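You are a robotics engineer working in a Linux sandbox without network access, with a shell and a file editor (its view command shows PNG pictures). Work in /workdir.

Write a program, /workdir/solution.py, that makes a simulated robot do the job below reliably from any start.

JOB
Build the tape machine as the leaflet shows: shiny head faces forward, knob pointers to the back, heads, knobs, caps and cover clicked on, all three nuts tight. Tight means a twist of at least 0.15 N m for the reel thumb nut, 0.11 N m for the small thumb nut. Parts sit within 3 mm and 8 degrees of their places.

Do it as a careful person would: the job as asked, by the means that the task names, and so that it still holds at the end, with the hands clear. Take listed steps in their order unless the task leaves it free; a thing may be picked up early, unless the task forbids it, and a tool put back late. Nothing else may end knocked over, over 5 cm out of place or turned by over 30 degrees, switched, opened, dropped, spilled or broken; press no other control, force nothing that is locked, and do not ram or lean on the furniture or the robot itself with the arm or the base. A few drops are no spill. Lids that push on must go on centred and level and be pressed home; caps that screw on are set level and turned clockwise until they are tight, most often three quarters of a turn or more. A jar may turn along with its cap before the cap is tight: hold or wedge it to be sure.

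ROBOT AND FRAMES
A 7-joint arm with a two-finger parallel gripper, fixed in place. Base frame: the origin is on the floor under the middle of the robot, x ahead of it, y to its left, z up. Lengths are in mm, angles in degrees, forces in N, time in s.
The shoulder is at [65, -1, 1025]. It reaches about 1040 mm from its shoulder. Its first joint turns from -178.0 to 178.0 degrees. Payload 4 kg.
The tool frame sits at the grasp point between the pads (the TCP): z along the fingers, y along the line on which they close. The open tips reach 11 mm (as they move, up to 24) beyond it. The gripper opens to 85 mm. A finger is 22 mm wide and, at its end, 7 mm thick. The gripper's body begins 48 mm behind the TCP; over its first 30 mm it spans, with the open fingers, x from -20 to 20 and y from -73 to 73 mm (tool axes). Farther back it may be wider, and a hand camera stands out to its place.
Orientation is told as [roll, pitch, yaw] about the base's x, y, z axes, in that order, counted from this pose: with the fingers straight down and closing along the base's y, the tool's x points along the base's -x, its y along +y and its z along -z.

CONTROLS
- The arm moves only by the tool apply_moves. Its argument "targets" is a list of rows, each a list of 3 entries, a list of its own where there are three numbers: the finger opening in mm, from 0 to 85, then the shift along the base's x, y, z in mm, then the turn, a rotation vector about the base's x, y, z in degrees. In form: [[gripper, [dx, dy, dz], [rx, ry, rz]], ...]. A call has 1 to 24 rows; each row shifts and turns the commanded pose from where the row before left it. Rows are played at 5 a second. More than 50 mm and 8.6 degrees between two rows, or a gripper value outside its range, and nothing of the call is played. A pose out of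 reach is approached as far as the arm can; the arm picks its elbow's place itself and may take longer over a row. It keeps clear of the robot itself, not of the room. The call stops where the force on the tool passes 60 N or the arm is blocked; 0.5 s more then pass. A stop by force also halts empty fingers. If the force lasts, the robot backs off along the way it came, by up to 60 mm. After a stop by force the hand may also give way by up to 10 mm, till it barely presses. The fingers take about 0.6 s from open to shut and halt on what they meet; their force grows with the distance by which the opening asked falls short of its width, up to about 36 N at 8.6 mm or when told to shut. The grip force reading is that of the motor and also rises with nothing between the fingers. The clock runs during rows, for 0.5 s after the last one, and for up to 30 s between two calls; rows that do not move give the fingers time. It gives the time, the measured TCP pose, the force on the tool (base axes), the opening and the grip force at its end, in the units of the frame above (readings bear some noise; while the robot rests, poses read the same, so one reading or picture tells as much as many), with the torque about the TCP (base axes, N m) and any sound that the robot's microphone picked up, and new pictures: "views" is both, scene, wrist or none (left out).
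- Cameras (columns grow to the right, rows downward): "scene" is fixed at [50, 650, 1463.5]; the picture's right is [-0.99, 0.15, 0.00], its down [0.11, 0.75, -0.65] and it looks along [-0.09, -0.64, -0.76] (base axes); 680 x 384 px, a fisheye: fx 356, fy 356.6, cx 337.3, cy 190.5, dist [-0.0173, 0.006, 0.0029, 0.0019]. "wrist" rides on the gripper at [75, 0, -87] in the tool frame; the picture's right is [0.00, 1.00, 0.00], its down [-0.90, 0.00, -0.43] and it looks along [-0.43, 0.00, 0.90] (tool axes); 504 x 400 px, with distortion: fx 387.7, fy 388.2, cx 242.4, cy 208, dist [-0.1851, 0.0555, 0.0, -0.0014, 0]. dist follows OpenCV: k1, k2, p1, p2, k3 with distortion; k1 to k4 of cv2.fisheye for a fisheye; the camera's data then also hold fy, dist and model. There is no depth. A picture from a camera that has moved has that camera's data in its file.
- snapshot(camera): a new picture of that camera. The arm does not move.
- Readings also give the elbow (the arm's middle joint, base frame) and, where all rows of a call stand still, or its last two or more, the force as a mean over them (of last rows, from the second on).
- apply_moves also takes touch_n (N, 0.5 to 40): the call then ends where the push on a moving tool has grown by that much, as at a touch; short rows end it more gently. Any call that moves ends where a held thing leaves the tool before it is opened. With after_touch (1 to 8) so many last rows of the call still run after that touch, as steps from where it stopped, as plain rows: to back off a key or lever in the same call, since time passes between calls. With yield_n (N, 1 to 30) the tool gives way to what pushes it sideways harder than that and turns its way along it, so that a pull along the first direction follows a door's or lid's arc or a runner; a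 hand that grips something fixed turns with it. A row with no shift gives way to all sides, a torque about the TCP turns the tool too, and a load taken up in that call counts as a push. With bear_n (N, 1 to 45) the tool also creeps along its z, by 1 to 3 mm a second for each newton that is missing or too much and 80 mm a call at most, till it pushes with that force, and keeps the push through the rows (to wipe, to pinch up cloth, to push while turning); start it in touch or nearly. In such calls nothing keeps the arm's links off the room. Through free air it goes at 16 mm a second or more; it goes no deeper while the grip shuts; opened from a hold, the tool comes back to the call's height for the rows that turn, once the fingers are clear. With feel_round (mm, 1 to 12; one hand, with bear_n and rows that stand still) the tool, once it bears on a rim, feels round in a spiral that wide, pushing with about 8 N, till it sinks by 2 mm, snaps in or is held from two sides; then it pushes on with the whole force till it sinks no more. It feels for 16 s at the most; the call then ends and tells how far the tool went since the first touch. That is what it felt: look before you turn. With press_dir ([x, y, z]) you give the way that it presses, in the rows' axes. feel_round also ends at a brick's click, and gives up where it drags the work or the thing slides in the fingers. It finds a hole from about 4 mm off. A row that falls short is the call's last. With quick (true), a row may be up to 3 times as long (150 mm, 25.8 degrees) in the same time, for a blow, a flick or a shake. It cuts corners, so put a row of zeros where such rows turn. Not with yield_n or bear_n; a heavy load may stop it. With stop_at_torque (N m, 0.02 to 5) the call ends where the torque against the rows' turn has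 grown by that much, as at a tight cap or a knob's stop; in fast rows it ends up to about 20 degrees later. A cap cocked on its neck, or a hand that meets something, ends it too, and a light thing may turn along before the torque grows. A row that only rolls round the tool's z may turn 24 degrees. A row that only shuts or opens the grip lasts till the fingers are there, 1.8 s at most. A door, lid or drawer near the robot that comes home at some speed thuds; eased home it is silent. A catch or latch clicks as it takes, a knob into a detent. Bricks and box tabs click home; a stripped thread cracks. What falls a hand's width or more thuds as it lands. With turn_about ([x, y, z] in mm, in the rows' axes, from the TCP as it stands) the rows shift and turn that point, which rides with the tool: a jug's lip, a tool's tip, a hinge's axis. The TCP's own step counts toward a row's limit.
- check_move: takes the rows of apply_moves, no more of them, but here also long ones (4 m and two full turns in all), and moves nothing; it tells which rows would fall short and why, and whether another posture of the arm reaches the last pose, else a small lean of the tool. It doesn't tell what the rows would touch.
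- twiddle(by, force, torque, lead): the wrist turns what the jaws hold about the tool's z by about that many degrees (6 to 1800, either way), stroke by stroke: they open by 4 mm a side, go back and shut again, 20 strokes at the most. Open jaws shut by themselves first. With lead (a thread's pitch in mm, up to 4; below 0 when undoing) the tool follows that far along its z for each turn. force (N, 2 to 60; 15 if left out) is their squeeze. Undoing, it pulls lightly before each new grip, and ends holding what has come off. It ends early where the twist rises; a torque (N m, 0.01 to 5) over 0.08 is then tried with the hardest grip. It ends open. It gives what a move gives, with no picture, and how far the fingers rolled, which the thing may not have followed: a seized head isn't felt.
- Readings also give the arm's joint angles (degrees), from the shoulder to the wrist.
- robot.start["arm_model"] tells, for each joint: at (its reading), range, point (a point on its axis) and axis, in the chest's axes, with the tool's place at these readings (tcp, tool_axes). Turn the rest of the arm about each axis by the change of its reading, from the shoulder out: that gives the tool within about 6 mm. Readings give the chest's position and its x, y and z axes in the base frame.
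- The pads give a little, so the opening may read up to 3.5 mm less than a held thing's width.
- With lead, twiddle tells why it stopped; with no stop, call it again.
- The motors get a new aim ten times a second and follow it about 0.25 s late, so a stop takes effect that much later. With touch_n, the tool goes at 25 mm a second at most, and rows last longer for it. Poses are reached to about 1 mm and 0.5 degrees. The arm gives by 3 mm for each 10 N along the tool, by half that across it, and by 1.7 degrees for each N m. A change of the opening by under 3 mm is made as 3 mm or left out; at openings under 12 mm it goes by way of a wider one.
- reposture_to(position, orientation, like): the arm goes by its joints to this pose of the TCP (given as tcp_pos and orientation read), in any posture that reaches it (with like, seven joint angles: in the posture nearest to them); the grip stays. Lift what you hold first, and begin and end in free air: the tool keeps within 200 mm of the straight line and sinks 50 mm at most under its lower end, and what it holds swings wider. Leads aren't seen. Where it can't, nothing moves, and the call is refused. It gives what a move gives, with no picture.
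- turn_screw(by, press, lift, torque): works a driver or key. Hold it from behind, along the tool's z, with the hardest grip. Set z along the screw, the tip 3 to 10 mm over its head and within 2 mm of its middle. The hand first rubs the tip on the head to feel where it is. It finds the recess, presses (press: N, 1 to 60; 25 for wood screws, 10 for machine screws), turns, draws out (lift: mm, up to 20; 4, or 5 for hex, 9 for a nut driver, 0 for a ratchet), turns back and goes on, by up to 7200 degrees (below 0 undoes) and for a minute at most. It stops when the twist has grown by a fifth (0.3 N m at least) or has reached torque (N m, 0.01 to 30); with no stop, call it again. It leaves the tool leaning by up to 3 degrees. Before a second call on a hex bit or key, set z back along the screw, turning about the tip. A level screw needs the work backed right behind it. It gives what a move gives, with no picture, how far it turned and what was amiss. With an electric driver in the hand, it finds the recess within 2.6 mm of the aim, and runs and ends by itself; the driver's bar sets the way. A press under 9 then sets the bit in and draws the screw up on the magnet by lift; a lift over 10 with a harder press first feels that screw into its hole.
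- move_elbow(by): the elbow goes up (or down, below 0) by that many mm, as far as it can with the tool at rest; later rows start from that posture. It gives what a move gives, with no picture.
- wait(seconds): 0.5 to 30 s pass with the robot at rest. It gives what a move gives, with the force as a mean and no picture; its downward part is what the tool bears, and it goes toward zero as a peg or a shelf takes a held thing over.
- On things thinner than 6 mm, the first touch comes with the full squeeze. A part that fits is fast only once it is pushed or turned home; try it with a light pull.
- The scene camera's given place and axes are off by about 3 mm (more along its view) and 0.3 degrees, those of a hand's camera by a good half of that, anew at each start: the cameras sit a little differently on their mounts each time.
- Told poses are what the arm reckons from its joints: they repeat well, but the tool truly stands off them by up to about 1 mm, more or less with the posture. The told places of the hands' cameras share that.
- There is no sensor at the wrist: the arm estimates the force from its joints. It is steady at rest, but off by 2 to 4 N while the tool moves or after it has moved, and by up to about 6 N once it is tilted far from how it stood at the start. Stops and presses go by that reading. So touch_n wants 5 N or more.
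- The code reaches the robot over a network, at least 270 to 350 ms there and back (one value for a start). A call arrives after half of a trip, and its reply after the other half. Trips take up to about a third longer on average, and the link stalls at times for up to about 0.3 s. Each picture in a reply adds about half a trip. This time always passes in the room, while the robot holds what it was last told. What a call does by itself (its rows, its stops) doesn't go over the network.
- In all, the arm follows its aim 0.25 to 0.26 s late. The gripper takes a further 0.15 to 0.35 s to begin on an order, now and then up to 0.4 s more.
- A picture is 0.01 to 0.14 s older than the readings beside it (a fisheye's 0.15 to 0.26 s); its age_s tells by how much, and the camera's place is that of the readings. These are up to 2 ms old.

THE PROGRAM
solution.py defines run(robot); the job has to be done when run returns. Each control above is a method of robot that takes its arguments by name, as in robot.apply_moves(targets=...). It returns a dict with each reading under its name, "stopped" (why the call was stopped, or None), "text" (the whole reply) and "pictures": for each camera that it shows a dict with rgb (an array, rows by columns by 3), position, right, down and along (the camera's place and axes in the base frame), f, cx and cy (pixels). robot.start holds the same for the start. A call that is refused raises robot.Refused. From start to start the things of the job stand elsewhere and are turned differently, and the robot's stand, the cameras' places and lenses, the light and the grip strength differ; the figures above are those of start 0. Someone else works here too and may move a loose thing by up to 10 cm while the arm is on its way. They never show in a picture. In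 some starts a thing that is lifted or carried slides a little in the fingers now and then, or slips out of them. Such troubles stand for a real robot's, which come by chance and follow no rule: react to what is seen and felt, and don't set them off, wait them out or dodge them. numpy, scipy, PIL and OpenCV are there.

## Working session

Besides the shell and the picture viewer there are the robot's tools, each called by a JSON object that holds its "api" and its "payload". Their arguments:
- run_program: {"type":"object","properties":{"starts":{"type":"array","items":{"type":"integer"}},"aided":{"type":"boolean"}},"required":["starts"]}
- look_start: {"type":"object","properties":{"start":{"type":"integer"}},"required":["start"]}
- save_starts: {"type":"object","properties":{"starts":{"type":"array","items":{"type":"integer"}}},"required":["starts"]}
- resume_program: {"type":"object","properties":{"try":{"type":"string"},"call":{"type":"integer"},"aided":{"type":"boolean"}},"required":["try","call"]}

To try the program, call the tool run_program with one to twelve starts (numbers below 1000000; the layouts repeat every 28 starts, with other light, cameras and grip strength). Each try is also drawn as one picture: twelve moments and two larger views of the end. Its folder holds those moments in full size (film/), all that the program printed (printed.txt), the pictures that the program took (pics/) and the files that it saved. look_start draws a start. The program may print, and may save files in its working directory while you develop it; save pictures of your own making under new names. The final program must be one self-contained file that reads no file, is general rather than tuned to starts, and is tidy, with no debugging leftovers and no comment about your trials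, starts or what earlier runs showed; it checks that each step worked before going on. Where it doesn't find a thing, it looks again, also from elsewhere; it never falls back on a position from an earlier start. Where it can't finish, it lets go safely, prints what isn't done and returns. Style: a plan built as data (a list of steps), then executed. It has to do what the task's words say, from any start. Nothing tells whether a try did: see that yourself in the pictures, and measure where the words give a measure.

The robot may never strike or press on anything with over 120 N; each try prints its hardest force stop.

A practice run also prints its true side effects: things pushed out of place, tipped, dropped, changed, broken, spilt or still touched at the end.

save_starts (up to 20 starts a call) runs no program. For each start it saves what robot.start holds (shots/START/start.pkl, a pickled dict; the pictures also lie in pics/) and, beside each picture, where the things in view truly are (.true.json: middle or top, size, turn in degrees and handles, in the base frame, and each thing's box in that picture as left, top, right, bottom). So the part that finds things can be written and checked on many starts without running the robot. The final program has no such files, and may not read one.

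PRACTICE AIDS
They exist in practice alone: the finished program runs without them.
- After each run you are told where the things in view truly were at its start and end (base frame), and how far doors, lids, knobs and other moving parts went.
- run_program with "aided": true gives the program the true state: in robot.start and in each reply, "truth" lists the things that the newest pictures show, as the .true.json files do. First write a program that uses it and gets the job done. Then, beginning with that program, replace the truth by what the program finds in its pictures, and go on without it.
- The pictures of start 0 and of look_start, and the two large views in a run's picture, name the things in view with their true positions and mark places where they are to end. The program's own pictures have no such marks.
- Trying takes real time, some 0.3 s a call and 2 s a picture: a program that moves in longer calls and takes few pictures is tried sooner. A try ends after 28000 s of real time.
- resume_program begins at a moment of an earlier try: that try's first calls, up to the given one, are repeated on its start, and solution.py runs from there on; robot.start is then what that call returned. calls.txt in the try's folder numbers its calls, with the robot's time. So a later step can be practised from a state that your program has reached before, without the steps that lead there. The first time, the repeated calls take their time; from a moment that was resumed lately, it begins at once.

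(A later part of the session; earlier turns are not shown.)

{"api": "run_program", "payload": {"starts": [0,1,2,3,4,5,6,7,8,9], "aided": true}}

```text
start 0: the program crashed; ended at 3 s after 2 calls; force stops 0; side effects: none; picture: runs/008_start0/film.png
truly, at the start (base frame, mm): tape machine chassis middle [340.0, 369.0, 792.0], turned -45.0 degrees; reel platter middle [224.0, 622.0, 745.0], turned 84.0 degrees; full reel middle [319.0, 698.0, 752.0], turned -142.0 degrees; guide roller middle [137.0, 693.0, 749.0], turned 154.0 degrees; reel platter middle [595.0, 411.0, 745.0], turned 101.0 degrees; empty reel middle [612.0, 45.0, 752.0], turned -83.0 degrees; guide roller middle [530.0, 228.0, 749.0], turned -142.0 degrees; rubber pinch roller middle [422.0, 143.0, 749.0], turned -58.0 degrees; reel thumb nut middle [104.0, 393.0, 747.0], turned -75.0 degrees; roller cap middle [143.0, 539.0, 746.0], turned -80.0 degrees; speed knob middle [110.0, 583.0, 749.0], turned 155.0 degrees; reel thumb nut middle [451.0, 68.0, 747.0], turned -17.0 degrees; roller cap middle [303.0, 199.0, 746.0], turned -80.0 degrees; level knob middle [578.0, 210.0, 749.0], turned 152.0 degrees; erase head middle [431.0, 595.0, 750.0], turned -83.0 degrees; record head middle [497.0, 138.0, 750.0], turned 23.0 degrees
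truly, at the end (base frame, mm): tape machine chassis middle [340.0, 369.0, 792.0], turned -45.0 degrees; reel platter middle [224.0, 622.0, 745.0], turned 84.0 degrees; full reel middle [319.0, 698.0, 752.0], turned -142.0 degrees; guide roller middle [137.0, 693.0, 749.0], turned 154.0 degrees; reel platter middle [595.0, 411.0, 745.0], turned 101.0 degrees; empty reel middle [612.0, 45.0, 752.0], turned -83.0 degrees; guide roller middle [530.0, 228.0, 749.0], turned -142.0 degrees; rubber pinch roller middle [422.0, 143.0, 749.0], turned -58.0 degrees; reel thumb nut middle [104.0, 393.0, 747.0], turned -75.0 degrees; roller cap middle [143.0, 539.0, 746.0], turned -80.0 degrees; speed knob middle [110.0, 583.0, 749.0], turned 155.0 degrees; reel thumb nut middle [451.0, 68.0, 747.0], turned -17.0 degrees; roller cap middle [303.0, 199.0, 746.0], turned -80.0 degrees; level knob middle [578.0, 210.0, 749.0], turned 152.0 degrees; erase head middle [431.0, 595.0, 750.0], turned -83.0 degrees; record head middle [497.0, 138.0, 750.0], turned 23.0 degrees
Traceback (most recent call last):
  File "solution.py", line 643, in run
    a.opening=0; a.unfold(1100); b=bearing(place_of(B.deck))
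                 ~~~~~~~~^^^^^^
  File "solution.py", line 543, in unfold
    self.call("reposture_to", position=around(400, angle, height).tolist(),
    ~~~~~~~~~^^^^^^^^^^^^^^^^^^^^^^^^^^^^^^^^^^^^^^^^^^^^^^^^^^^^^^^^^^^^^^
  File "solution.py", line 497, in call
    self.reply = getattr(self.robot, control)(**arguments)
                 ~~~~~~~~~~~~~~~~~~~~~~~~~~~~^^^^^^^^^^^^^
  File "solution.py", line 638, in f
    r=getattr(s.r,name)(**kw); s.n+=1; s.keep(name,kw,r); return r
Refused: it found no way there; nothing moved

start 1: the program ran to its end; ended at 50 s after 16 calls; force stops 0; side effects: none; picture: runs/008_start1/film.png
truly, at the start (base frame, mm): tape machine chassis middle [461.0, 440.0, 792.0], turned 134.0 degrees; reel platter middle [466.0, 670.0, 745.0], turned -129.0 degrees; full reel middle [297.0, 625.0, 752.0], turned -49.0 degrees; guide roller middle [236.0, 533.0, 749.0], turned -90.0 degrees; reel platter middle [586.0, 114.0, 745.0], turned -69.0 degrees; empty reel middle [779.0, 151.0, 752.0], turned -60.0 degrees; guide roller middle [800.0, 267.0, 749.0], turned 175.0 degrees; rubber pinch roller middle [655.0, 305.0, 749.0], turned -170.0 degrees; reel thumb nut middle [156.0, 491.0, 747.0], turned 156.0 degrees; roller cap middle [353.0, 700.0, 746.0], turned -96.0 degrees; speed knob middle [451.0, 227.0, 749.0], turned -33.0 degrees; reel thumb nut middle [515.0, 154.0, 747.0], turned 147.0 degrees; roller cap middle [391.0, 298.0, 746.0], turned 157.0 degrees; level knob middle [681.0, 359.0, 749.0], turned -51.0 degrees; erase head middle [107.0, 589.0, 750.0], turned -165.0 degrees; record head middle [667.0, 33.0, 750.0], turned -35.0 degrees
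truly, at the end (base frame, mm): tape machine chassis middle [461.0, 440.0, 792.0], turned 134.0 degrees; reel platter middle [466.0, 670.0, 745.0], turned -129.0 degrees; full reel middle [297.0, 625.0, 752.0], turned -49.0 degrees; guide roller middle [236.0, 533.0, 749.0], turned -90.0 degrees; reel platter middle [586.0, 114.0, 745.0], turned -69.0 degrees; empty reel middle [779.0, 151.0, 752.0], turned -60.0 degrees; rubber pinch roller middle [655.0, 305.0, 749.0], turned -170.0 degrees; reel thumb nut middle [156.0, 491.0, 747.0], turned 156.0 degrees; roller cap middle [353.0, 700.0, 746.0], turned -96.0 degrees; speed knob middle [451.0, 227.0, 749.0], turned -33.0 degrees; reel thumb nut middle [515.0, 154.0, 747.0], turned 147.0 degrees; roller cap middle [391.0, 298.0, 746.0], turned 157.0 degrees; erase head middle [107.0, 589.0, 750.0], turned -165.0 degrees; record head middle [667.0, 33.0, 750.0], turned -35.0 degrees; playback head middle [183.0, 605.0, 750.0], turned 156.0 degrees; small thumb nut middle [635.0, -17.0, 746.0], turned -40.0 degrees

start 2: the program ran to its end; ended at 50 s after 16 calls; force stops 0; side effects: none; picture: runs/008_start2/film.png
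truly, at the start (base frame, mm): tape machine chassis middle [305.0, 470.0, 792.0], turned -45.0 degrees; reel platter middle [382.0, 695.0, 745.0], turned -163.0 degrees; full reel middle [-10.0, 748.0, 752.0], turned -102.0 degrees; guide roller middle [149.0, 680.0, 749.0], turned -130.0 degrees; reel platter middle [542.0, 506.0, 745.0], turned -174.0 degrees; empty reel middle [600.0, 339.0, 752.0], turned -55.0 degrees; guide roller middle [348.0, 218.0, 749.0], turned -21.0 degrees; rubber pinch roller middle [409.0, 196.0, 749.0], turned 87.0 degrees; reel thumb nut middle [132.0, 434.0, 747.0], turned -79.0 degrees; roller cap middle [321.0, 778.0, 746.0], turned 35.0 degrees; speed knob middle [81.0, 679.0, 749.0], turned 124.0 degrees; reel thumb nut middle [411.0, 618.0, 747.0], turned -146.0 degrees; roller cap middle [557.0, 426.0, 746.0], turned -38.0 degrees; level knob middle [173.0, 380.0, 749.0], turned 38.0 degrees; erase head middle [-106.0, 622.0, 750.0], turned 52.0 degrees; record head middle [221.0, 324.0, 750.0], turned 86.0 degrees
truly, at the end (base frame, mm): tape machine chassis middle [305.0, 470.0, 792.0], turned -45.0 degrees; reel platter middle [382.0, 695.0, 745.0], turned -163.0 degrees; full reel middle [-10.0, 748.0, 752.0], turned -102.0 degrees; guide roller middle [149.0, 680.0, 749.0], turned -130.0 degrees; reel platter middle [542.0, 506.0, 745.0], turned -174.0 degrees; empty reel middle [600.0, 339.0, 752.0], turned -55.0 degrees; guide roller middle [348.0, 218.0, 749.0], turned -21.0 degrees; rubber pinch roller middle [409.0, 196.0, 749.0], turned 87.0 degrees; reel thumb nut middle [132.0, 434.0, 747.0], turned -79.0 degrees; roller cap middle [321.0, 778.0, 746.0], turned 35.0 degrees; speed knob middle [81.0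, 679.0, 749.0], turned 124.0 degrees; reel thumb nut middle [411.0, 618.0, 747.0], turned -146.0 degrees; roller cap middle [557.0, 426.0, 746.0], turned -38.0 degrees; level knob middle [173.0, 380.0, 749.0], turned 38.0 degrees; erase head middle [-106.0, 622.0, 750.0], turned 52.0 degrees; record head middle [221.0, 324.0, 750.0], turned 86.0 degrees

start 3: the program ran to its end; ended at 49 s after 16 calls; force stops 0; side effects: none; picture: runs/008_start3/film.png
truly, at the start (base frame, mm): tape machine chassis middle [341.0, 458.0, 792.0], turned -46.0 degrees; reel platter middle [478.0, 557.0, 745.0], turned -28.0 degrees; full reel middle [134.0, 723.0, 752.0], turned -45.0 degrees; guide roller middle [392.0, 737.0, 749.0], turned 99.0 degrees; reel platter middle [677.0, 385.0, 745.0], turned 79.0 degrees; empty reel middle [814.0, 338.0, 752.0], turned -166.0 degrees; guide roller middle [463.0, 245.0, 749.0], turned 13.0 degrees; rubber pinch roller middle [676.0, 166.0, 749.0], turned -42.0 degrees; reel thumb nut middle [425.0, 610.0, 747.0], turned -9.0 degrees; roller cap middle [173.0, 603.0, 746.0], turned 176.0 degrees; speed knob middle [61.0, 477.0, 749.0], turned -8.0 degrees; reel thumb nut middle [377.0, 201.0, 747.0], turned 47.0 degrees; roller cap middle [521.0, 266.0, 746.0], turned -14.0 degrees; level knob middle [201.0, 370.0, 749.0], turned 43.0 degrees; erase head middle [339.0, 678.0, 750.0], turned -147.0 degrees; record head middle [611.0, 272.0, 750.0], turned -29.0 degrees
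truly, at the end (base frame, mm): tape machine chassis middle [341.0, 458.0, 792.0], turned -46.0 degrees; reel platter middle [478.0, 557.0, 745.0], turned -28.0 degrees; full reel middle [134.0, 723.0, 752.0], turned -45.0 degrees; guide roller middle [392.0, 737.0, 749.0], turned 99.0 degrees; reel platter middle [677.0, 385.0, 745.0], turned 79.0 degrees; empty reel middle [814.0, 338.0, 752.0], turned -166.0 degrees; guide roller middle [463.0, 245.0, 749.0], turned 13.0 degrees; rubber pinch roller middle [676.0, 166.0, 749.0], turned -42.0 degrees; reel thumb nut middle [425.0, 610.0, 747.0], turned -9.0 degrees; roller cap middle [173.0, 603.0, 746.0], turned 176.0 degrees; speed knob middle [61.0, 477.0, 749.0], turned -8.0 degrees; reel thumb nut middle [377.0, 201.0, 747.0], turned 47.0 degrees; roller cap middle [521.0, 266.0, 746.0], turned -14.0 degrees; level knob middle [201.0, 370.0, 749.0], turned 43.0 degrees; erase head middle [339.0, 678.0, 750.0], turned -147.0 degrees; record head middle [611.0, 272.0, 750.0], turned -29.0 degrees

start 4: the program ran to its end; ended at 51 s after 16 calls; force stops 0; side effects: none; picture: runs/008_start4/film.png
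truly, at the start (base frame, mm): tape machine chassis middle [466.0, 366.0, 792.0], turned 140.0 degrees; reel platter middle [457.0, 617.0, 745.0], turned 40.0 degrees; full reel middle [199.0, 640.0, 752.0], turned -89.0 degrees; guide roller middle [269.0, 488.0, 749.0], turned -78.0 degrees; reel platter middle [594.0, 106.0, 745.0], turned 123.0 degrees; empty reel middle [851.0, 148.0, 752.0], turned 36.0 degrees; guide roller middle [518.0, 17.0, 749.0], turned -124.0 degrees; rubber pinch roller middle [674.0, 200.0, 749.0], turned -40.0 degrees; reel thumb nut middle [193.0, 343.0, 747.0], turned 148.0 degrees; roller cap middle [413.0, 202.0, 746.0], turned -76.0 degrees; speed knob middle [192.0, 472.0, 749.0], turned 44.0 degrees; reel thumb nut middle [332.0, 196.0, 747.0], turned -77.0 degrees; level knob middle [733.0, 15.0, 749.0], turned 37.0 degrees; erase head middle [221.0, 406.0, 750.0], turned 162.0 degrees; record head middle [569.0, 168.0, 750.0], turned -100.0 degrees; playback head middle [283.0, 312.0, 750.0], turned 145.0 degrees
truly, at the end (base frame, mm): tape machine chassis middle [466.0, 366.0, 792.0], turned 140.0 degrees; reel platter middle [457.0, 617.0, 745.0], turned 40.0 degrees; full reel middle [199.0, 640.0, 752.0], turned -89.0 degrees; guide roller middle [269.0, 488.0, 749.0], turned -78.0 degrees; reel platter middle [594.0, 106.0, 745.0], turned 123.0 degrees; empty reel middle [851.0, 148.0, 752.0], turned 36.0 degrees; guide roller middle [518.0, 17.0, 749.0], turned -124.0 degrees; rubber pinch roller middle [674.0, 200.0, 749.0], turned -40.0 degrees; reel thumb nut middle [193.0, 343.0, 747.0], turned 148.0 degrees; roller cap middle [413.0, 202.0, 746.0], turned -76.0 degrees; speed knob middle [192.0, 472.0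, 749.0], turned 44.0 degrees; reel thumb nut middle [332.0, 196.0, 747.0], turned -77.0 degrees; roller cap middle [698.0, 61.0, 746.0], turned -180.0 degrees; level knob middle [733.0, 15.0, 749.0], turned 37.0 degrees; erase head middle [221.0, 406.0, 750.0], turned 162.0 degrees; record head middle [569.0, 168.0, 750.0], turned -100.0 degrees

start 5: the program ran to its end; ended at 53 s after 16 calls; force stops 0; side effects: none; picture: runs/008_start5/film.png
truly, at the start (base frame, mm): tape machine chassis middle [453.0, -29.0, 792.0], turned -88.0 degrees; reel platter middle [511.0, 209.0, 745.0], turned -179.0 degrees; full reel middle [578.0, 345.0, 752.0], turned -59.0 degrees; guide roller middle [612.0, 171.0, 749.0], turned 19.0 degrees; reel platter middle [382.0, -269.0, 745.0], turned 75.0 degrees; empty reel middle [621.0, -376.0, 752.0], turned 16.0 degrees; guide roller middle [670.0, -57.0, 749.0], turned -148.0 degrees; rubber pinch roller middle [276.0, -20.0, 749.0], turned -136.0 degrees; reel thumb nut middle [433.0, 215.0, 747.0], turned 98.0 degrees; roller cap middle [340.0, 309.0, 746.0], turned 101.0 degrees; speed knob middle [408.0, 286.0, 749.0], turned 178.0 degrees; reel thumb nut middle [409.0, -380.0, 747.0], turned -69.0 degrees; level knob middle [688.0, -207.0, 749.0], turned -97.0 degrees; erase head middle [625.0, 91.0, 750.0], turned -90.0 degrees; record head middle [311.0, -246.0, 750.0], turned -71.0 degrees; playback head middle [670.0, 63.0, 750.0], turned -171.0 degrees
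truly, at the end (base frame, mm): tape machine chassis middle [453.0, -29.0, 792.0], turned -88.0 degrees; reel platter middle [511.0, 209.0, 745.0], turned -179.0 degrees; full reel middle [578.0, 345.0, 752.0], turned -59.0 degrees; guide roller middle [612.0, 171.0, 749.0], turned 19.0 degrees; reel platter middle [382.0, -269.0, 745.0], turned 75.0 degrees; empty reel middle [621.0, -376.0, 752.0], turned 16.0 degrees; guide roller middle [670.0, -57.0, 749.0], turned -148.0 degrees; rubber pinch roller middle [276.0, -20.0, 749.0], turned -136.0 degrees; reel thumb nut middle [433.0, 215.0, 747.0], turned 98.0 degrees; roller cap middle [340.0, 309.0, 746.0], turned 101.0 degrees; speed knob middle [408.0, 286.0, 749.0], turned 178.0 degrees; reel thumb nut middle [409.0, -380.0, 747.0], turned -69.0 degrees; erase head middle [625.0, 91.0, 750.0], turned -90.0 degrees; record head middle [311.0, -246.0, 750.0], turned -71.0 degrees; playback head middle [670.0, 63.0, 750.0], turned -171.0 degrees; small thumb nut middle [342.0, -406.0, 746.0], turned -3.0 degrees

start 6: the program ran to its end; ended at 51 s after 16 calls; force stops 0; side effects: none; picture: runs/008_start6/film.png
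truly, at the start (base frame, mm): tape machine chassis middle [462.0, 121.0, 792.0], turned 85.0 degrees; reel platter middle [433.0, 543.0, 745.0], turned 60.0 degrees; full reel middle [522.0, 401.0, 752.0], turned 159.0 degrees; guide roller middle [422.0, 465.0, 749.0], turned 48.0 degrees; reel platter middle [607.0, -147.0, 745.0], turned 10.0 degrees; empty reel middle [630.0, -281.0, 752.0], turned 53.0 degrees; guide roller middle [364.0, -144.0, 749.0], turned -14.0 degrees; rubber pinch roller middle [371.0, -251.0, 749.0], turned -124.0 degrees; reel thumb nut middle [681.0, 118.0, 747.0], turned -17.0 degrees; speed knob middle [619.0, 222.0, 749.0], turned -117.0 degrees; reel thumb nut middle [442.0, -147.0, 747.0], turned -2.0 degrees; roller cap middle [455.0, -342.0, 746.0], turned -147.0 degrees; level knob middle [520.0, -120.0, 749.0], turned 154.0 degrees; erase head middle [268.0, 178.0, 750.0], turned -75.0 degrees; record head middle [623.0, 24.0, 750.0], turned 168.0 degrees; playback head middle [396.0, 378.0, 750.0], turned 42.0 degrees
truly, at the end (base frame, mm): tape machine chassis middle [462.0, 121.0, 792.0], turned 85.0 degrees; reel platter middle [433.0, 543.0, 745.0], turned 60.0 degrees; full reel middle [522.0, 401.0, 752.0], turned 159.0 degrees; guide roller middle [422.0, 465.0, 749.0], turned 48.0 degrees; empty reel middle [630.0, -281.0, 752.0], turned 53.0 degrees; guide roller middle [364.0, -144.0, 749.0], turned -14.0 degrees; rubber pinch roller middle [371.0, -251.0, 749.0], turned -124.0 degrees; reel thumb nut middle [681.0, 118.0, 747.0], turned -17.0 degrees; speed knob middle [619.0, 222.0, 749.0], turned -117.0 degrees; reel thumb nut middle [442.0, -147.0, 747.0], turned -2.0 degrees; roller cap middle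 [455.0, -342.0, 746.0], turned -147.0 degrees; level knob middle [520.0, -120.0, 749.0], turned 154.0 degrees; erase head middle [268.0, 178.0, 750.0], turned -75.0 degrees; record head middle [623.0, 24.0, 750.0], turned 168.0 degrees; playback head middle [396.0, 378.0, 750.0], turned 42.0 degrees; small thumb nut middle [519.0, -277.0, 746.0], turned -79.0 degrees

start 7: the program ran to its end; ended at 52 s after 16 calls; force stops 0; side effects: none; picture: runs/008_start7/film.png
truly, at the start (base frame, mm): tape machine chassis middle [327.0, -347.0, 792.0], turned 46.0 degrees; reel platter middle [545.0, -379.0, 745.0], turned -77.0 degrees; full reel middle [745.0, -193.0, 752.0], turned -35.0 degrees; guide roller middle [645.0, -134.0, 749.0], turned 127.0 degrees; reel platter middle [15.0, -487.0, 745.0], turned 138.0 degrees; empty reel middle [324.0, -656.0, 752.0], turned -144.0 degrees; guide roller middle [-32.0, -576.0, 749.0], turned 180.0 degrees; rubber pinch roller middle [234.0, -715.0, 749.0], turned -40.0 degrees; reel thumb nut middle [642.0, -424.0, 747.0], turned -26.0 degrees; roller cap middle [479.0, -224.0, 746.0], turned 69.0 degrees; speed knob middle [493.0, -485.0, 749.0], turned -127.0 degrees; reel thumb nut middle [133.0, -532.0, 747.0], turned -109.0 degrees; roller cap middle [144.0, -447.0, 746.0], turned -144.0 degrees; level knob middle [117.0, -809.0, 749.0], turned 176.0 degrees; erase head middle [498.0, -168.0, 750.0], turned -162.0 degrees; record head middle [90.0, -606.0, 750.0], turned -134.0 degrees
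truly, at the end (base frame, mm): tape machine chassis middle [327.0, -347.0, 792.0], turned 46.0 degrees; reel platter middle [545.0, -379.0, 745.0], turned -77.0 degrees; full reel middle [745.0, -193.0, 752.0], turned -35.0 degrees; guide roller middle [645.0, -134.0, 749.0], turned 127.0 degrees; reel platter middle [15.0, -487.0, 745.0], turned 138.0 degrees; empty reel middle [324.0, -656.0, 752.0], turned -144.0 degrees; guide roller middle [-32.0, -576.0, 749.0], turned 180.0 degrees; rubber pinch roller middle [234.0, -715.0, 749.0], turned -40.0 degrees; reel thumb nut middle [642.0, -424.0, 747.0], turned -26.0 degrees; roller cap middle [479.0, -224.0, 746.0], turned 69.0 degrees; speed knob middle [493.0, -485.0, 749.0], turned -127.0 degrees; reel thumb nut middle [133.0, -532.0, 747.0], turned -109.0 degrees; roller cap middle [144.0, -447.0, 746.0], turned -144.0 degrees; level knob middle [117.0, -809.0, 749.0], turned 176.0 degrees; erase head middle [498.0, -168.0, 750.0], turned -162.0 degrees; record head middle [90.0, -606.0, 750.0], turned -134.0 degrees

start 8: the program ran to its end; ended at 50 s after 16 calls; force stops 0; side effects: none; picture: runs/008_start8/film.png
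truly, at the start (base frame, mm): tape machine chassis middle [414.0, 371.0, 792.0], turned -45.0 degrees; reel platter middle [229.0, 529.0, 745.0], turned 16.0 degrees; full reel middle [560.0, 481.0, 752.0], turned -42.0 degrees; guide roller middle [276.0, 584.0, 749.0], turned -136.0 degrees; reel platter middle [647.0, 14.0, 745.0], turned -43.0 degrees; empty reel middle [701.0, 201.0, 752.0], turned 48.0 degrees; guide roller middle [553.0, 207.0, 749.0], turned -100.0 degrees; rubber pinch roller middle [471.0, 121.0, 749.0], turned 60.0 degrees; reel thumb nut middle [151.0, 379.0, 747.0], turned -174.0 degrees; roller cap middle [478.0, 526.0, 746.0], turned 162.0 degrees; speed knob middle [161.0, 461.0, 749.0], turned -53.0 degrees; reel thumb nut middle [617.0, 270.0, 747.0], turned 139.0 degrees; roller cap middle [611.0, 94.0, 746.0], turned -105.0 degrees; level knob middle [407.0, 163.0, 749.0], turned 106.0 degrees; erase head middle [330.0, 228.0, 750.0], turned 131.0 degrees; record head middle [683.0, 401.0, 750.0], turned -122.0 degrees
truly, at the end (base frame, mm): tape machine chassis middle [414.0, 371.0, 792.0], turned -45.0 degrees; reel platter middle [229.0, 529.0, 745.0], turned 16.0 degrees; full reel middle [560.0, 481.0, 752.0], turned -42.0 degrees; guide roller middle [276.0, 584.0, 749.0], turned -136.0 degrees; reel platter middle [647.0, 14.0, 745.0], turned -43.0 degrees; empty reel middle [701.0, 201.0, 752.0], turned 48.0 degrees; guide roller middle [553.0, 207.0, 749.0], turned -100.0 degrees; rubber pinch roller middle [471.0, 121.0, 749.0], turned 60.0 degrees; reel thumb nut middle [151.0, 379.0, 747.0], turned -174.0 degrees; roller cap middle [478.0, 526.0, 746.0], turned 162.0 degrees; speed knob middle [161.0,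 461.0, 749.0], turned -53.0 degrees; reel thumb nut middle [617.0, 270.0, 747.0], turned 139.0 degrees; roller cap middle [611.0, 94.0, 746.0], turned -105.0 degrees; level knob middle [407.0, 163.0, 749.0], turned 106.0 degrees; erase head middle [330.0, 228.0, 750.0], turned 131.0 degrees; playback head middle [94.0, 498.0, 750.0], turned 40.0 degrees

start 9: the program ran to its end; ended at 52 s after 16 calls; force stops 0; side effects: none; picture: runs/008_start9/film.png
truly, at the start (base frame, mm): tape machine chassis middle [507.0, 188.0, 792.0], turned -88.0 degrees; reel platter middle [545.0, 657.0, 745.0], turned -94.0 degrees; full reel middle [590.0, 512.0, 752.0], turned -90.0 degrees; guide roller middle [549.0, 397.0, 749.0], turned 88.0 degrees; reel platter middle [693.0, 122.0, 745.0], turned 84.0 degrees; empty reel middle [693.0, -204.0, 752.0], turned 127.0 degrees; guide roller middle [463.0, -185.0, 749.0], turned -96.0 degrees; rubber pinch roller middle [543.0, -34.0, 749.0], turned -23.0 degrees; reel thumb nut middle [674.0, 367.0, 747.0], turned -33.0 degrees; roller cap middle [408.0, 624.0, 746.0], turned 126.0 degrees; speed knob middle [667.0, 191.0, 749.0], turned -6.0 degrees; reel thumb nut middle [604.0, -89.0, 747.0], turned 118.0 degrees; roller cap middle [715.0, 62.0, 746.0], turned -116.0 degrees; level knob middle [346.0, 224.0, 749.0], turned 151.0 degrees; erase head middle [696.0, 473.0, 750.0], turned 19.0 degrees; record head middle [523.0, -214.0, 750.0], turned -130.0 degrees
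truly, at the end (base frame, mm): tape machine chassis middle [507.0, 188.0, 792.0], turned -88.0 degrees; reel platter middle [545.0, 657.0, 745.0], turned -94.0 degrees; full reel middle [590.0, 512.0, 752.0], turned -90.0 degrees; guide roller middle [549.0, 397.0, 749.0], turned 88.0 degrees; reel platter middle [693.0, 122.0, 745.0], turned 84.0 degrees; empty reel middle [693.0, -204.0, 752.0], turned 127.0 degrees; rubber pinch roller middle [543.0, -34.0, 749.0], turned -23.0 degrees; reel thumb nut middle [674.0, 367.0, 747.0], turned -33.0 degrees; roller cap middle [408.0, 624.0, 746.0], turned 126.0 degrees; speed knob middle [667.0, 191.0, 749.0], turned -6.0 degrees; reel thumb nut middle [604.0, -89.0, 747.0], turned 118.0 degrees; roller cap middle [715.0, 62.0, 746.0], turned -116.0 degrees; level knob middle [346.0, 224.0, 749.0], turned 151.0 degrees; erase head middle [696.0, 473.0, 750.0], turned 19.0 degrees; record head middle [523.0, -214.0, 750.0], turned -130.0 degrees; playback head middle [364.0, 315.0, 750.0], turned 2.0 degrees
```

```bash
cd /workdir; ls; wc -l src/*.py; cat src/10_head.py src/20_kit.py
```

```text
__pycache__
dev
mk.sh
pics
runs
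shots
solution.py
src
start0
tools
v
   99 src/10_head.py
  139 src/20_kit.py
  172 src/30_view.py
  161 src/50_arm.py
   44 src/60_bench.py
  615 total
"""Builds the tape machine from its kit, in the order of the leaflet.

Lengths are in mm, angles in degrees, forces in N. A pose is a 4 x 4 matrix.
The hand's frame sits at the TCP: z points back along the fingers, y along the
line on which they close, and the hand camera stands on its -x side.
The deck's frame sits in the middle of the chassis' top: x right, y to the back.
A part's frame sits in the middle of its foot.
"""
from dataclasses import dataclass, field

import cv2
import numpy as np
from scipy.ndimage import gaussian_filter1d
from scipy.optimize import least_squares
from scipy.spatial.transform import Rotation


# ---------------------------------------------------------------- geometry

def pose(x=0.0, y=0.0, z=0.0, yaw=0.0, pitch=0.0, roll=0.0):
    matrix = np.eye(4)
    matrix[:3, :3] = Rotation.from_euler("xyz", [roll, pitch, yaw], degrees=True).as_matrix()
    matrix[:3, 3] = x, y, z
    return matrix


def place_of(frame):
    return frame[:3, 3]


def yaw_of(frame):
    return np.degrees(np.arctan2(-frame[0, 1], frame[1, 1]))


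def inverse(frame):
    return np.linalg.inv(frame)


def carry(frame, points):
    """Takes points given in a frame into that frame's parent."""
    return np.asarray(points, float) @ frame[:3, :3].T + frame[:3, 3]


def raised(frame, height):
    return pose(z=height) @ frame


def wrap(angle):
    return (angle + 180.0) % 360.0 - 180.0


def length(vectors):
    return np.linalg.norm(vectors, axis=-1)


def gap(a, b):
    """The level distance between two poses."""
    return length(a[:2, 3] - b[:2, 3])


def turn_between(a, b):
    return Rotation.from_matrix(b[:3, :3] @ a[:3, :3].T).as_rotvec(degrees=True)


def grid(*axes):
    return np.stack(np.meshgrid(*axes, indexing="ij"), -1).reshape(-1, len(axes)).astype(float)


def span(half, step):
    count = int(round(half / step))
    return np.arange(-count, count + 1) * step


# An outline has a row for each of its points: the place, the outward normal,
# and how the colour inside differs from that outside.
ANY = (0.0, 0.0, 0.0)
LIGHTER = (0.58, 0.58, 0.58)
DARKER = (-0.58, -0.58, -0.58)
YELLOWER = (0.56, 0.24, -0.8)
BLUER = (-0.7, 0.0, 0.7)


def circle(radius, z, tint=ANY, x=0.0, y=0.0, count=36):
    angle = np.arange(count) * 2 * np.pi / count
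    normal = np.c_[np.cos(angle), np.sin(angle), np.zeros(count)]
    return np.c_[normal * radius + (x, y, z), normal, np.tile(tint, (count, 1))]


def rectangle(left, right, front, back, z, tint=ANY, step=1.5):
    corners = np.array([(left, front, z), (right, front, z), (right, back, z), (left, back, z)], float)
    sides = []
    for a, b in zip(corners, np.roll(corners, -1, 0)):
        count = max(1, int(length(b - a) / step) - 1)
        points = np.linspace(a, b, count + 2)[1:-1]
        normal = np.cross(b - a, (0, 0, 1)) / length(b - a)
        sides.append(np.c_[points, np.tile([*normal, *tint], (count, 1))])
    return np.vstack(sides)


# ---------------------------------------------------------------- the kit

BENCH_Z = 740.0
DECK_Z = BENCH_Z + 58.0


@dataclass(eq=False)
class Kind:
    name: str
    count: int
    size: tuple            # along its x, y and z
    outline: np.ndarray    # the edges that show from above
    fit: str               # "loose", "click" or "screw"
    symmetry: int = 0      # the turn after which it is the same again; 0 if round
    flats: tuple = ()      # the turns of the hand that grip it; any if empty
    hub: tuple = ()        # width and foot height of what is gripped, if not the whole part
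    torque: float = 0.0
    middle: float = 0.0    # how far along y its middle lies from its bore

    @property
    def height(self):
        return self.size[2]

    @property
    def radius(self):
        return max(self.size[:2]) / 2

    def width(self, turn=0.0):
        """What the fingers span when the hand is turned so against the part."""
        if self.hub:
            return self.hub[0]
        return self.size[1] if abs(np.cos(np.radians(turn))) > 0.7 else self.size[0]

    def hold(self, turn, lean=0.0):
        """The hand's pose in the part's frame when it grips it, turned and leaned so."""
        foot = self.hub[1] if self.hub else 0.0
        wall = self.height - foot
        sine, cosine = np.sin(np.radians(lean)), np.cos(np.radians(lean))
        corner = 11 * cosine - min(11 * cosine, 0.25 * wall * cosine / max(abs(sine), 1e-6))
        return (pose(0, self.middle, foot + max(2.0, wall - 14) + 11 * abs(sine), turn)
                @ pose(x=-np.sign(lean) * corner, pitch=lean) @ pose(z=tip_depth(self.width(turn))))

    def body(self):
        """Points on the part's upper and lower rims."""
        x, y = self.size[0] / 2, self.size[1] / 2
        if self.flats:
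            rims = [rectangle(-x, x, self.middle - y, self.middle + y, z, step=2.0) for z in (0, self.height)]
        elif self.hub:
            rims = [circle(x, 0), circle(x, self.hub[1], count=72), circle(self.hub[0] / 2, self.height)]
        else:
            rims = [circle(x, 0), circle(x, self.height)]
        return np.vstack(rims)[:, :3]


def head(name):
    arc = circle(10.6, 19.0, y=-1.3)
    outline = np.vstack([rectangle(-8.8, 8.8, -6.8, 6.8, 20.0), arc[arc[:, 1] < -8.5]])
    return Kind(name, 1, (18, 19, 20), outline, "click", 360, (0, 90, 180, 270), middle=-2.5)


def knob(name):
    outline = np.vstack([circle(10.2, 17.0), rectangle(-1.3, 1.3, 0, 10.6, 18.0, LIGHTER, 1.0)])
    return Kind(name, 1, (22, 22, 18), outline, "click", 360)


def reel(name):
    outline = np.vstack([circle(50.0, 14.0, count=60), circle(15.0, 24.0, count=24)])
    return Kind(name, 1, (100, 100, 24), outline, "loose", hub=(30, 14))


def ring(radius, bore, z):
    return np.vstack([circle(radius, z), circle(bore, z, DARKER, count=20)])


ERASE_HEAD = head("erase head")
RECORD_HEAD = head("record head")
PLAY_HEAD = head("playback head")
SPEED_KNOB = knob("speed knob")
LEVEL_KNOB = knob("level knob")
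GUIDE_ROLLER = Kind("guide roller", 2, (24, 24, 18), ring(11.7, 3.25, 18.0), "loose")
PINCH_ROLLER = Kind("rubber pinch roller", 1, (28, 28, 18),
                    np.vstack([ring(14.0, 4.25, 18.0), circle(7.0, 18.0, LIGHTER, count=24)]), "loose")
SMALL_NUT = Kind("small thumb nut", 1, (22, 22, 13), ring(11.2, 3.25, 13.0), "screw", torque=0.11)
CAP = Kind("roller cap", 2, (18, 18, 12), circle(8.2, 12.0), "click")
COVER = Kind("head cover", 1, (142, 28, 10),
             np.vstack([rectangle(-71, 71, -14, 14, 10.0, LIGHTER, 4.0)]
                       + [circle(3.3, 10.0, DARKER, x, count=16) for x in (-62, 62)]), "click", 180, (0, 180))
PLATTER = Kind("reel platter", 2, (56, 56, 10), circle(27.0, 10.0, DARKER, count=48), "loose")
FULL_REEL = reel("full reel")
EMPTY_REEL = reel("empty reel")
REEL_NUT = Kind("reel thumb nut", 2, (26, 26, 15), ring(13.2, 3.25, 15.0), "screw", torque=0.15)


@dataclass(eq=False)
class Step:
    panel: int       # the number of its picture in the leaflet
    kind: Kind
    seat: tuple      # where the part's foot ends, in the deck's frame
    entry: float     # the height of the tip of the post that it goes on

    def __str__(self):
        side = "" if self.kind.count == 1 else "left " if self.seat[0] < 0 else "right "
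        return f"step {self.panel}, {side}{self.kind.name}"


PLAN = [
    Step(2, ERASE_HEAD, (-34, -52, 0), 8.5),
    Step(2, RECORD_HEAD, (0, -52, 0), 8.5),
    Step(2, PLAY_HEAD, (34, -52, 0), 8.5),
    Step(3, SPEED_KNOB, (-118, -88, 1.5), 12.5),
    Step(3, LEVEL_KNOB, (-70, -88, 1.5), 12.5),
    Step(4, GUIDE_ROLLER, (-118, -35, 2), 29),
    Step(4, GUIDE_ROLLER, (118, -35, 2), 29),
    Step(4, PINCH_ROLLER, (94, -81, 2), 30),
    Step(5, SMALL_NUT, (94, -81, 20), 30),
    Step(5, CAP, (-118, -35, 21), 29),
    Step(5, CAP, (118, -35, 21), 29),
    Step(6, COVER, (0, -52, 24), 32),
    Step(7, PLATTER, (-75, 45, 2), 46),
    Step(7, PLATTER, (75, 45, 2), 46),
    Step(8, FULL_REEL, (-75, 45, 12), 46),
    Step(8, EMPTY_REEL, (75, 45, 12), 46),
    Step(9, REEL_NUT, (-75, 45, 36), 46),
    Step(9, REEL_NUT, (75, 45, 36), 46),
]
KINDS = list(dict.fromkeys(step.kind for step in PLAN))

# What stands on the bare deck: x, y, radius and height.
POSTS = [(-75, 45, 4, 46), (75, 45, 4, 46), (-118, -35, 3, 29), (118, -35, 3, 29), (94, -81, 4, 30),
         (94, -61, 3, 22), (-62, -52, 5, 32), (62, -52, 5, 32), (-118, -88, 3, 12.5), (-70, -88, 3, 12.5),
         (-34, -52, 4, 8.5), (0, -52, 4, 8.5), (34, -52, 4, 8.5)]
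WASHERS = [(-75, 45, 7.9), (75, 45, 7.9), (-118, -35, 6.9), (118, -35, 6.9), (94, -81, 6.9)]
DECK_OUTLINE = np.vstack(
    [rectangle(-149.2, 149.2, -109.6, 109.6, 0, LIGHTER, 10.0),
     rectangle(-72.1, 72.1, -68.1, -35.9, 0, DARKER, 5.0),
     rectangle(-21.1, 37.1, -101.1, -78.9, 0, LIGHTER, 3.0)]
    + [circle(radius, 1.7, YELLOWER, x, y, 16) for x, y, radius in WASHERS])
```

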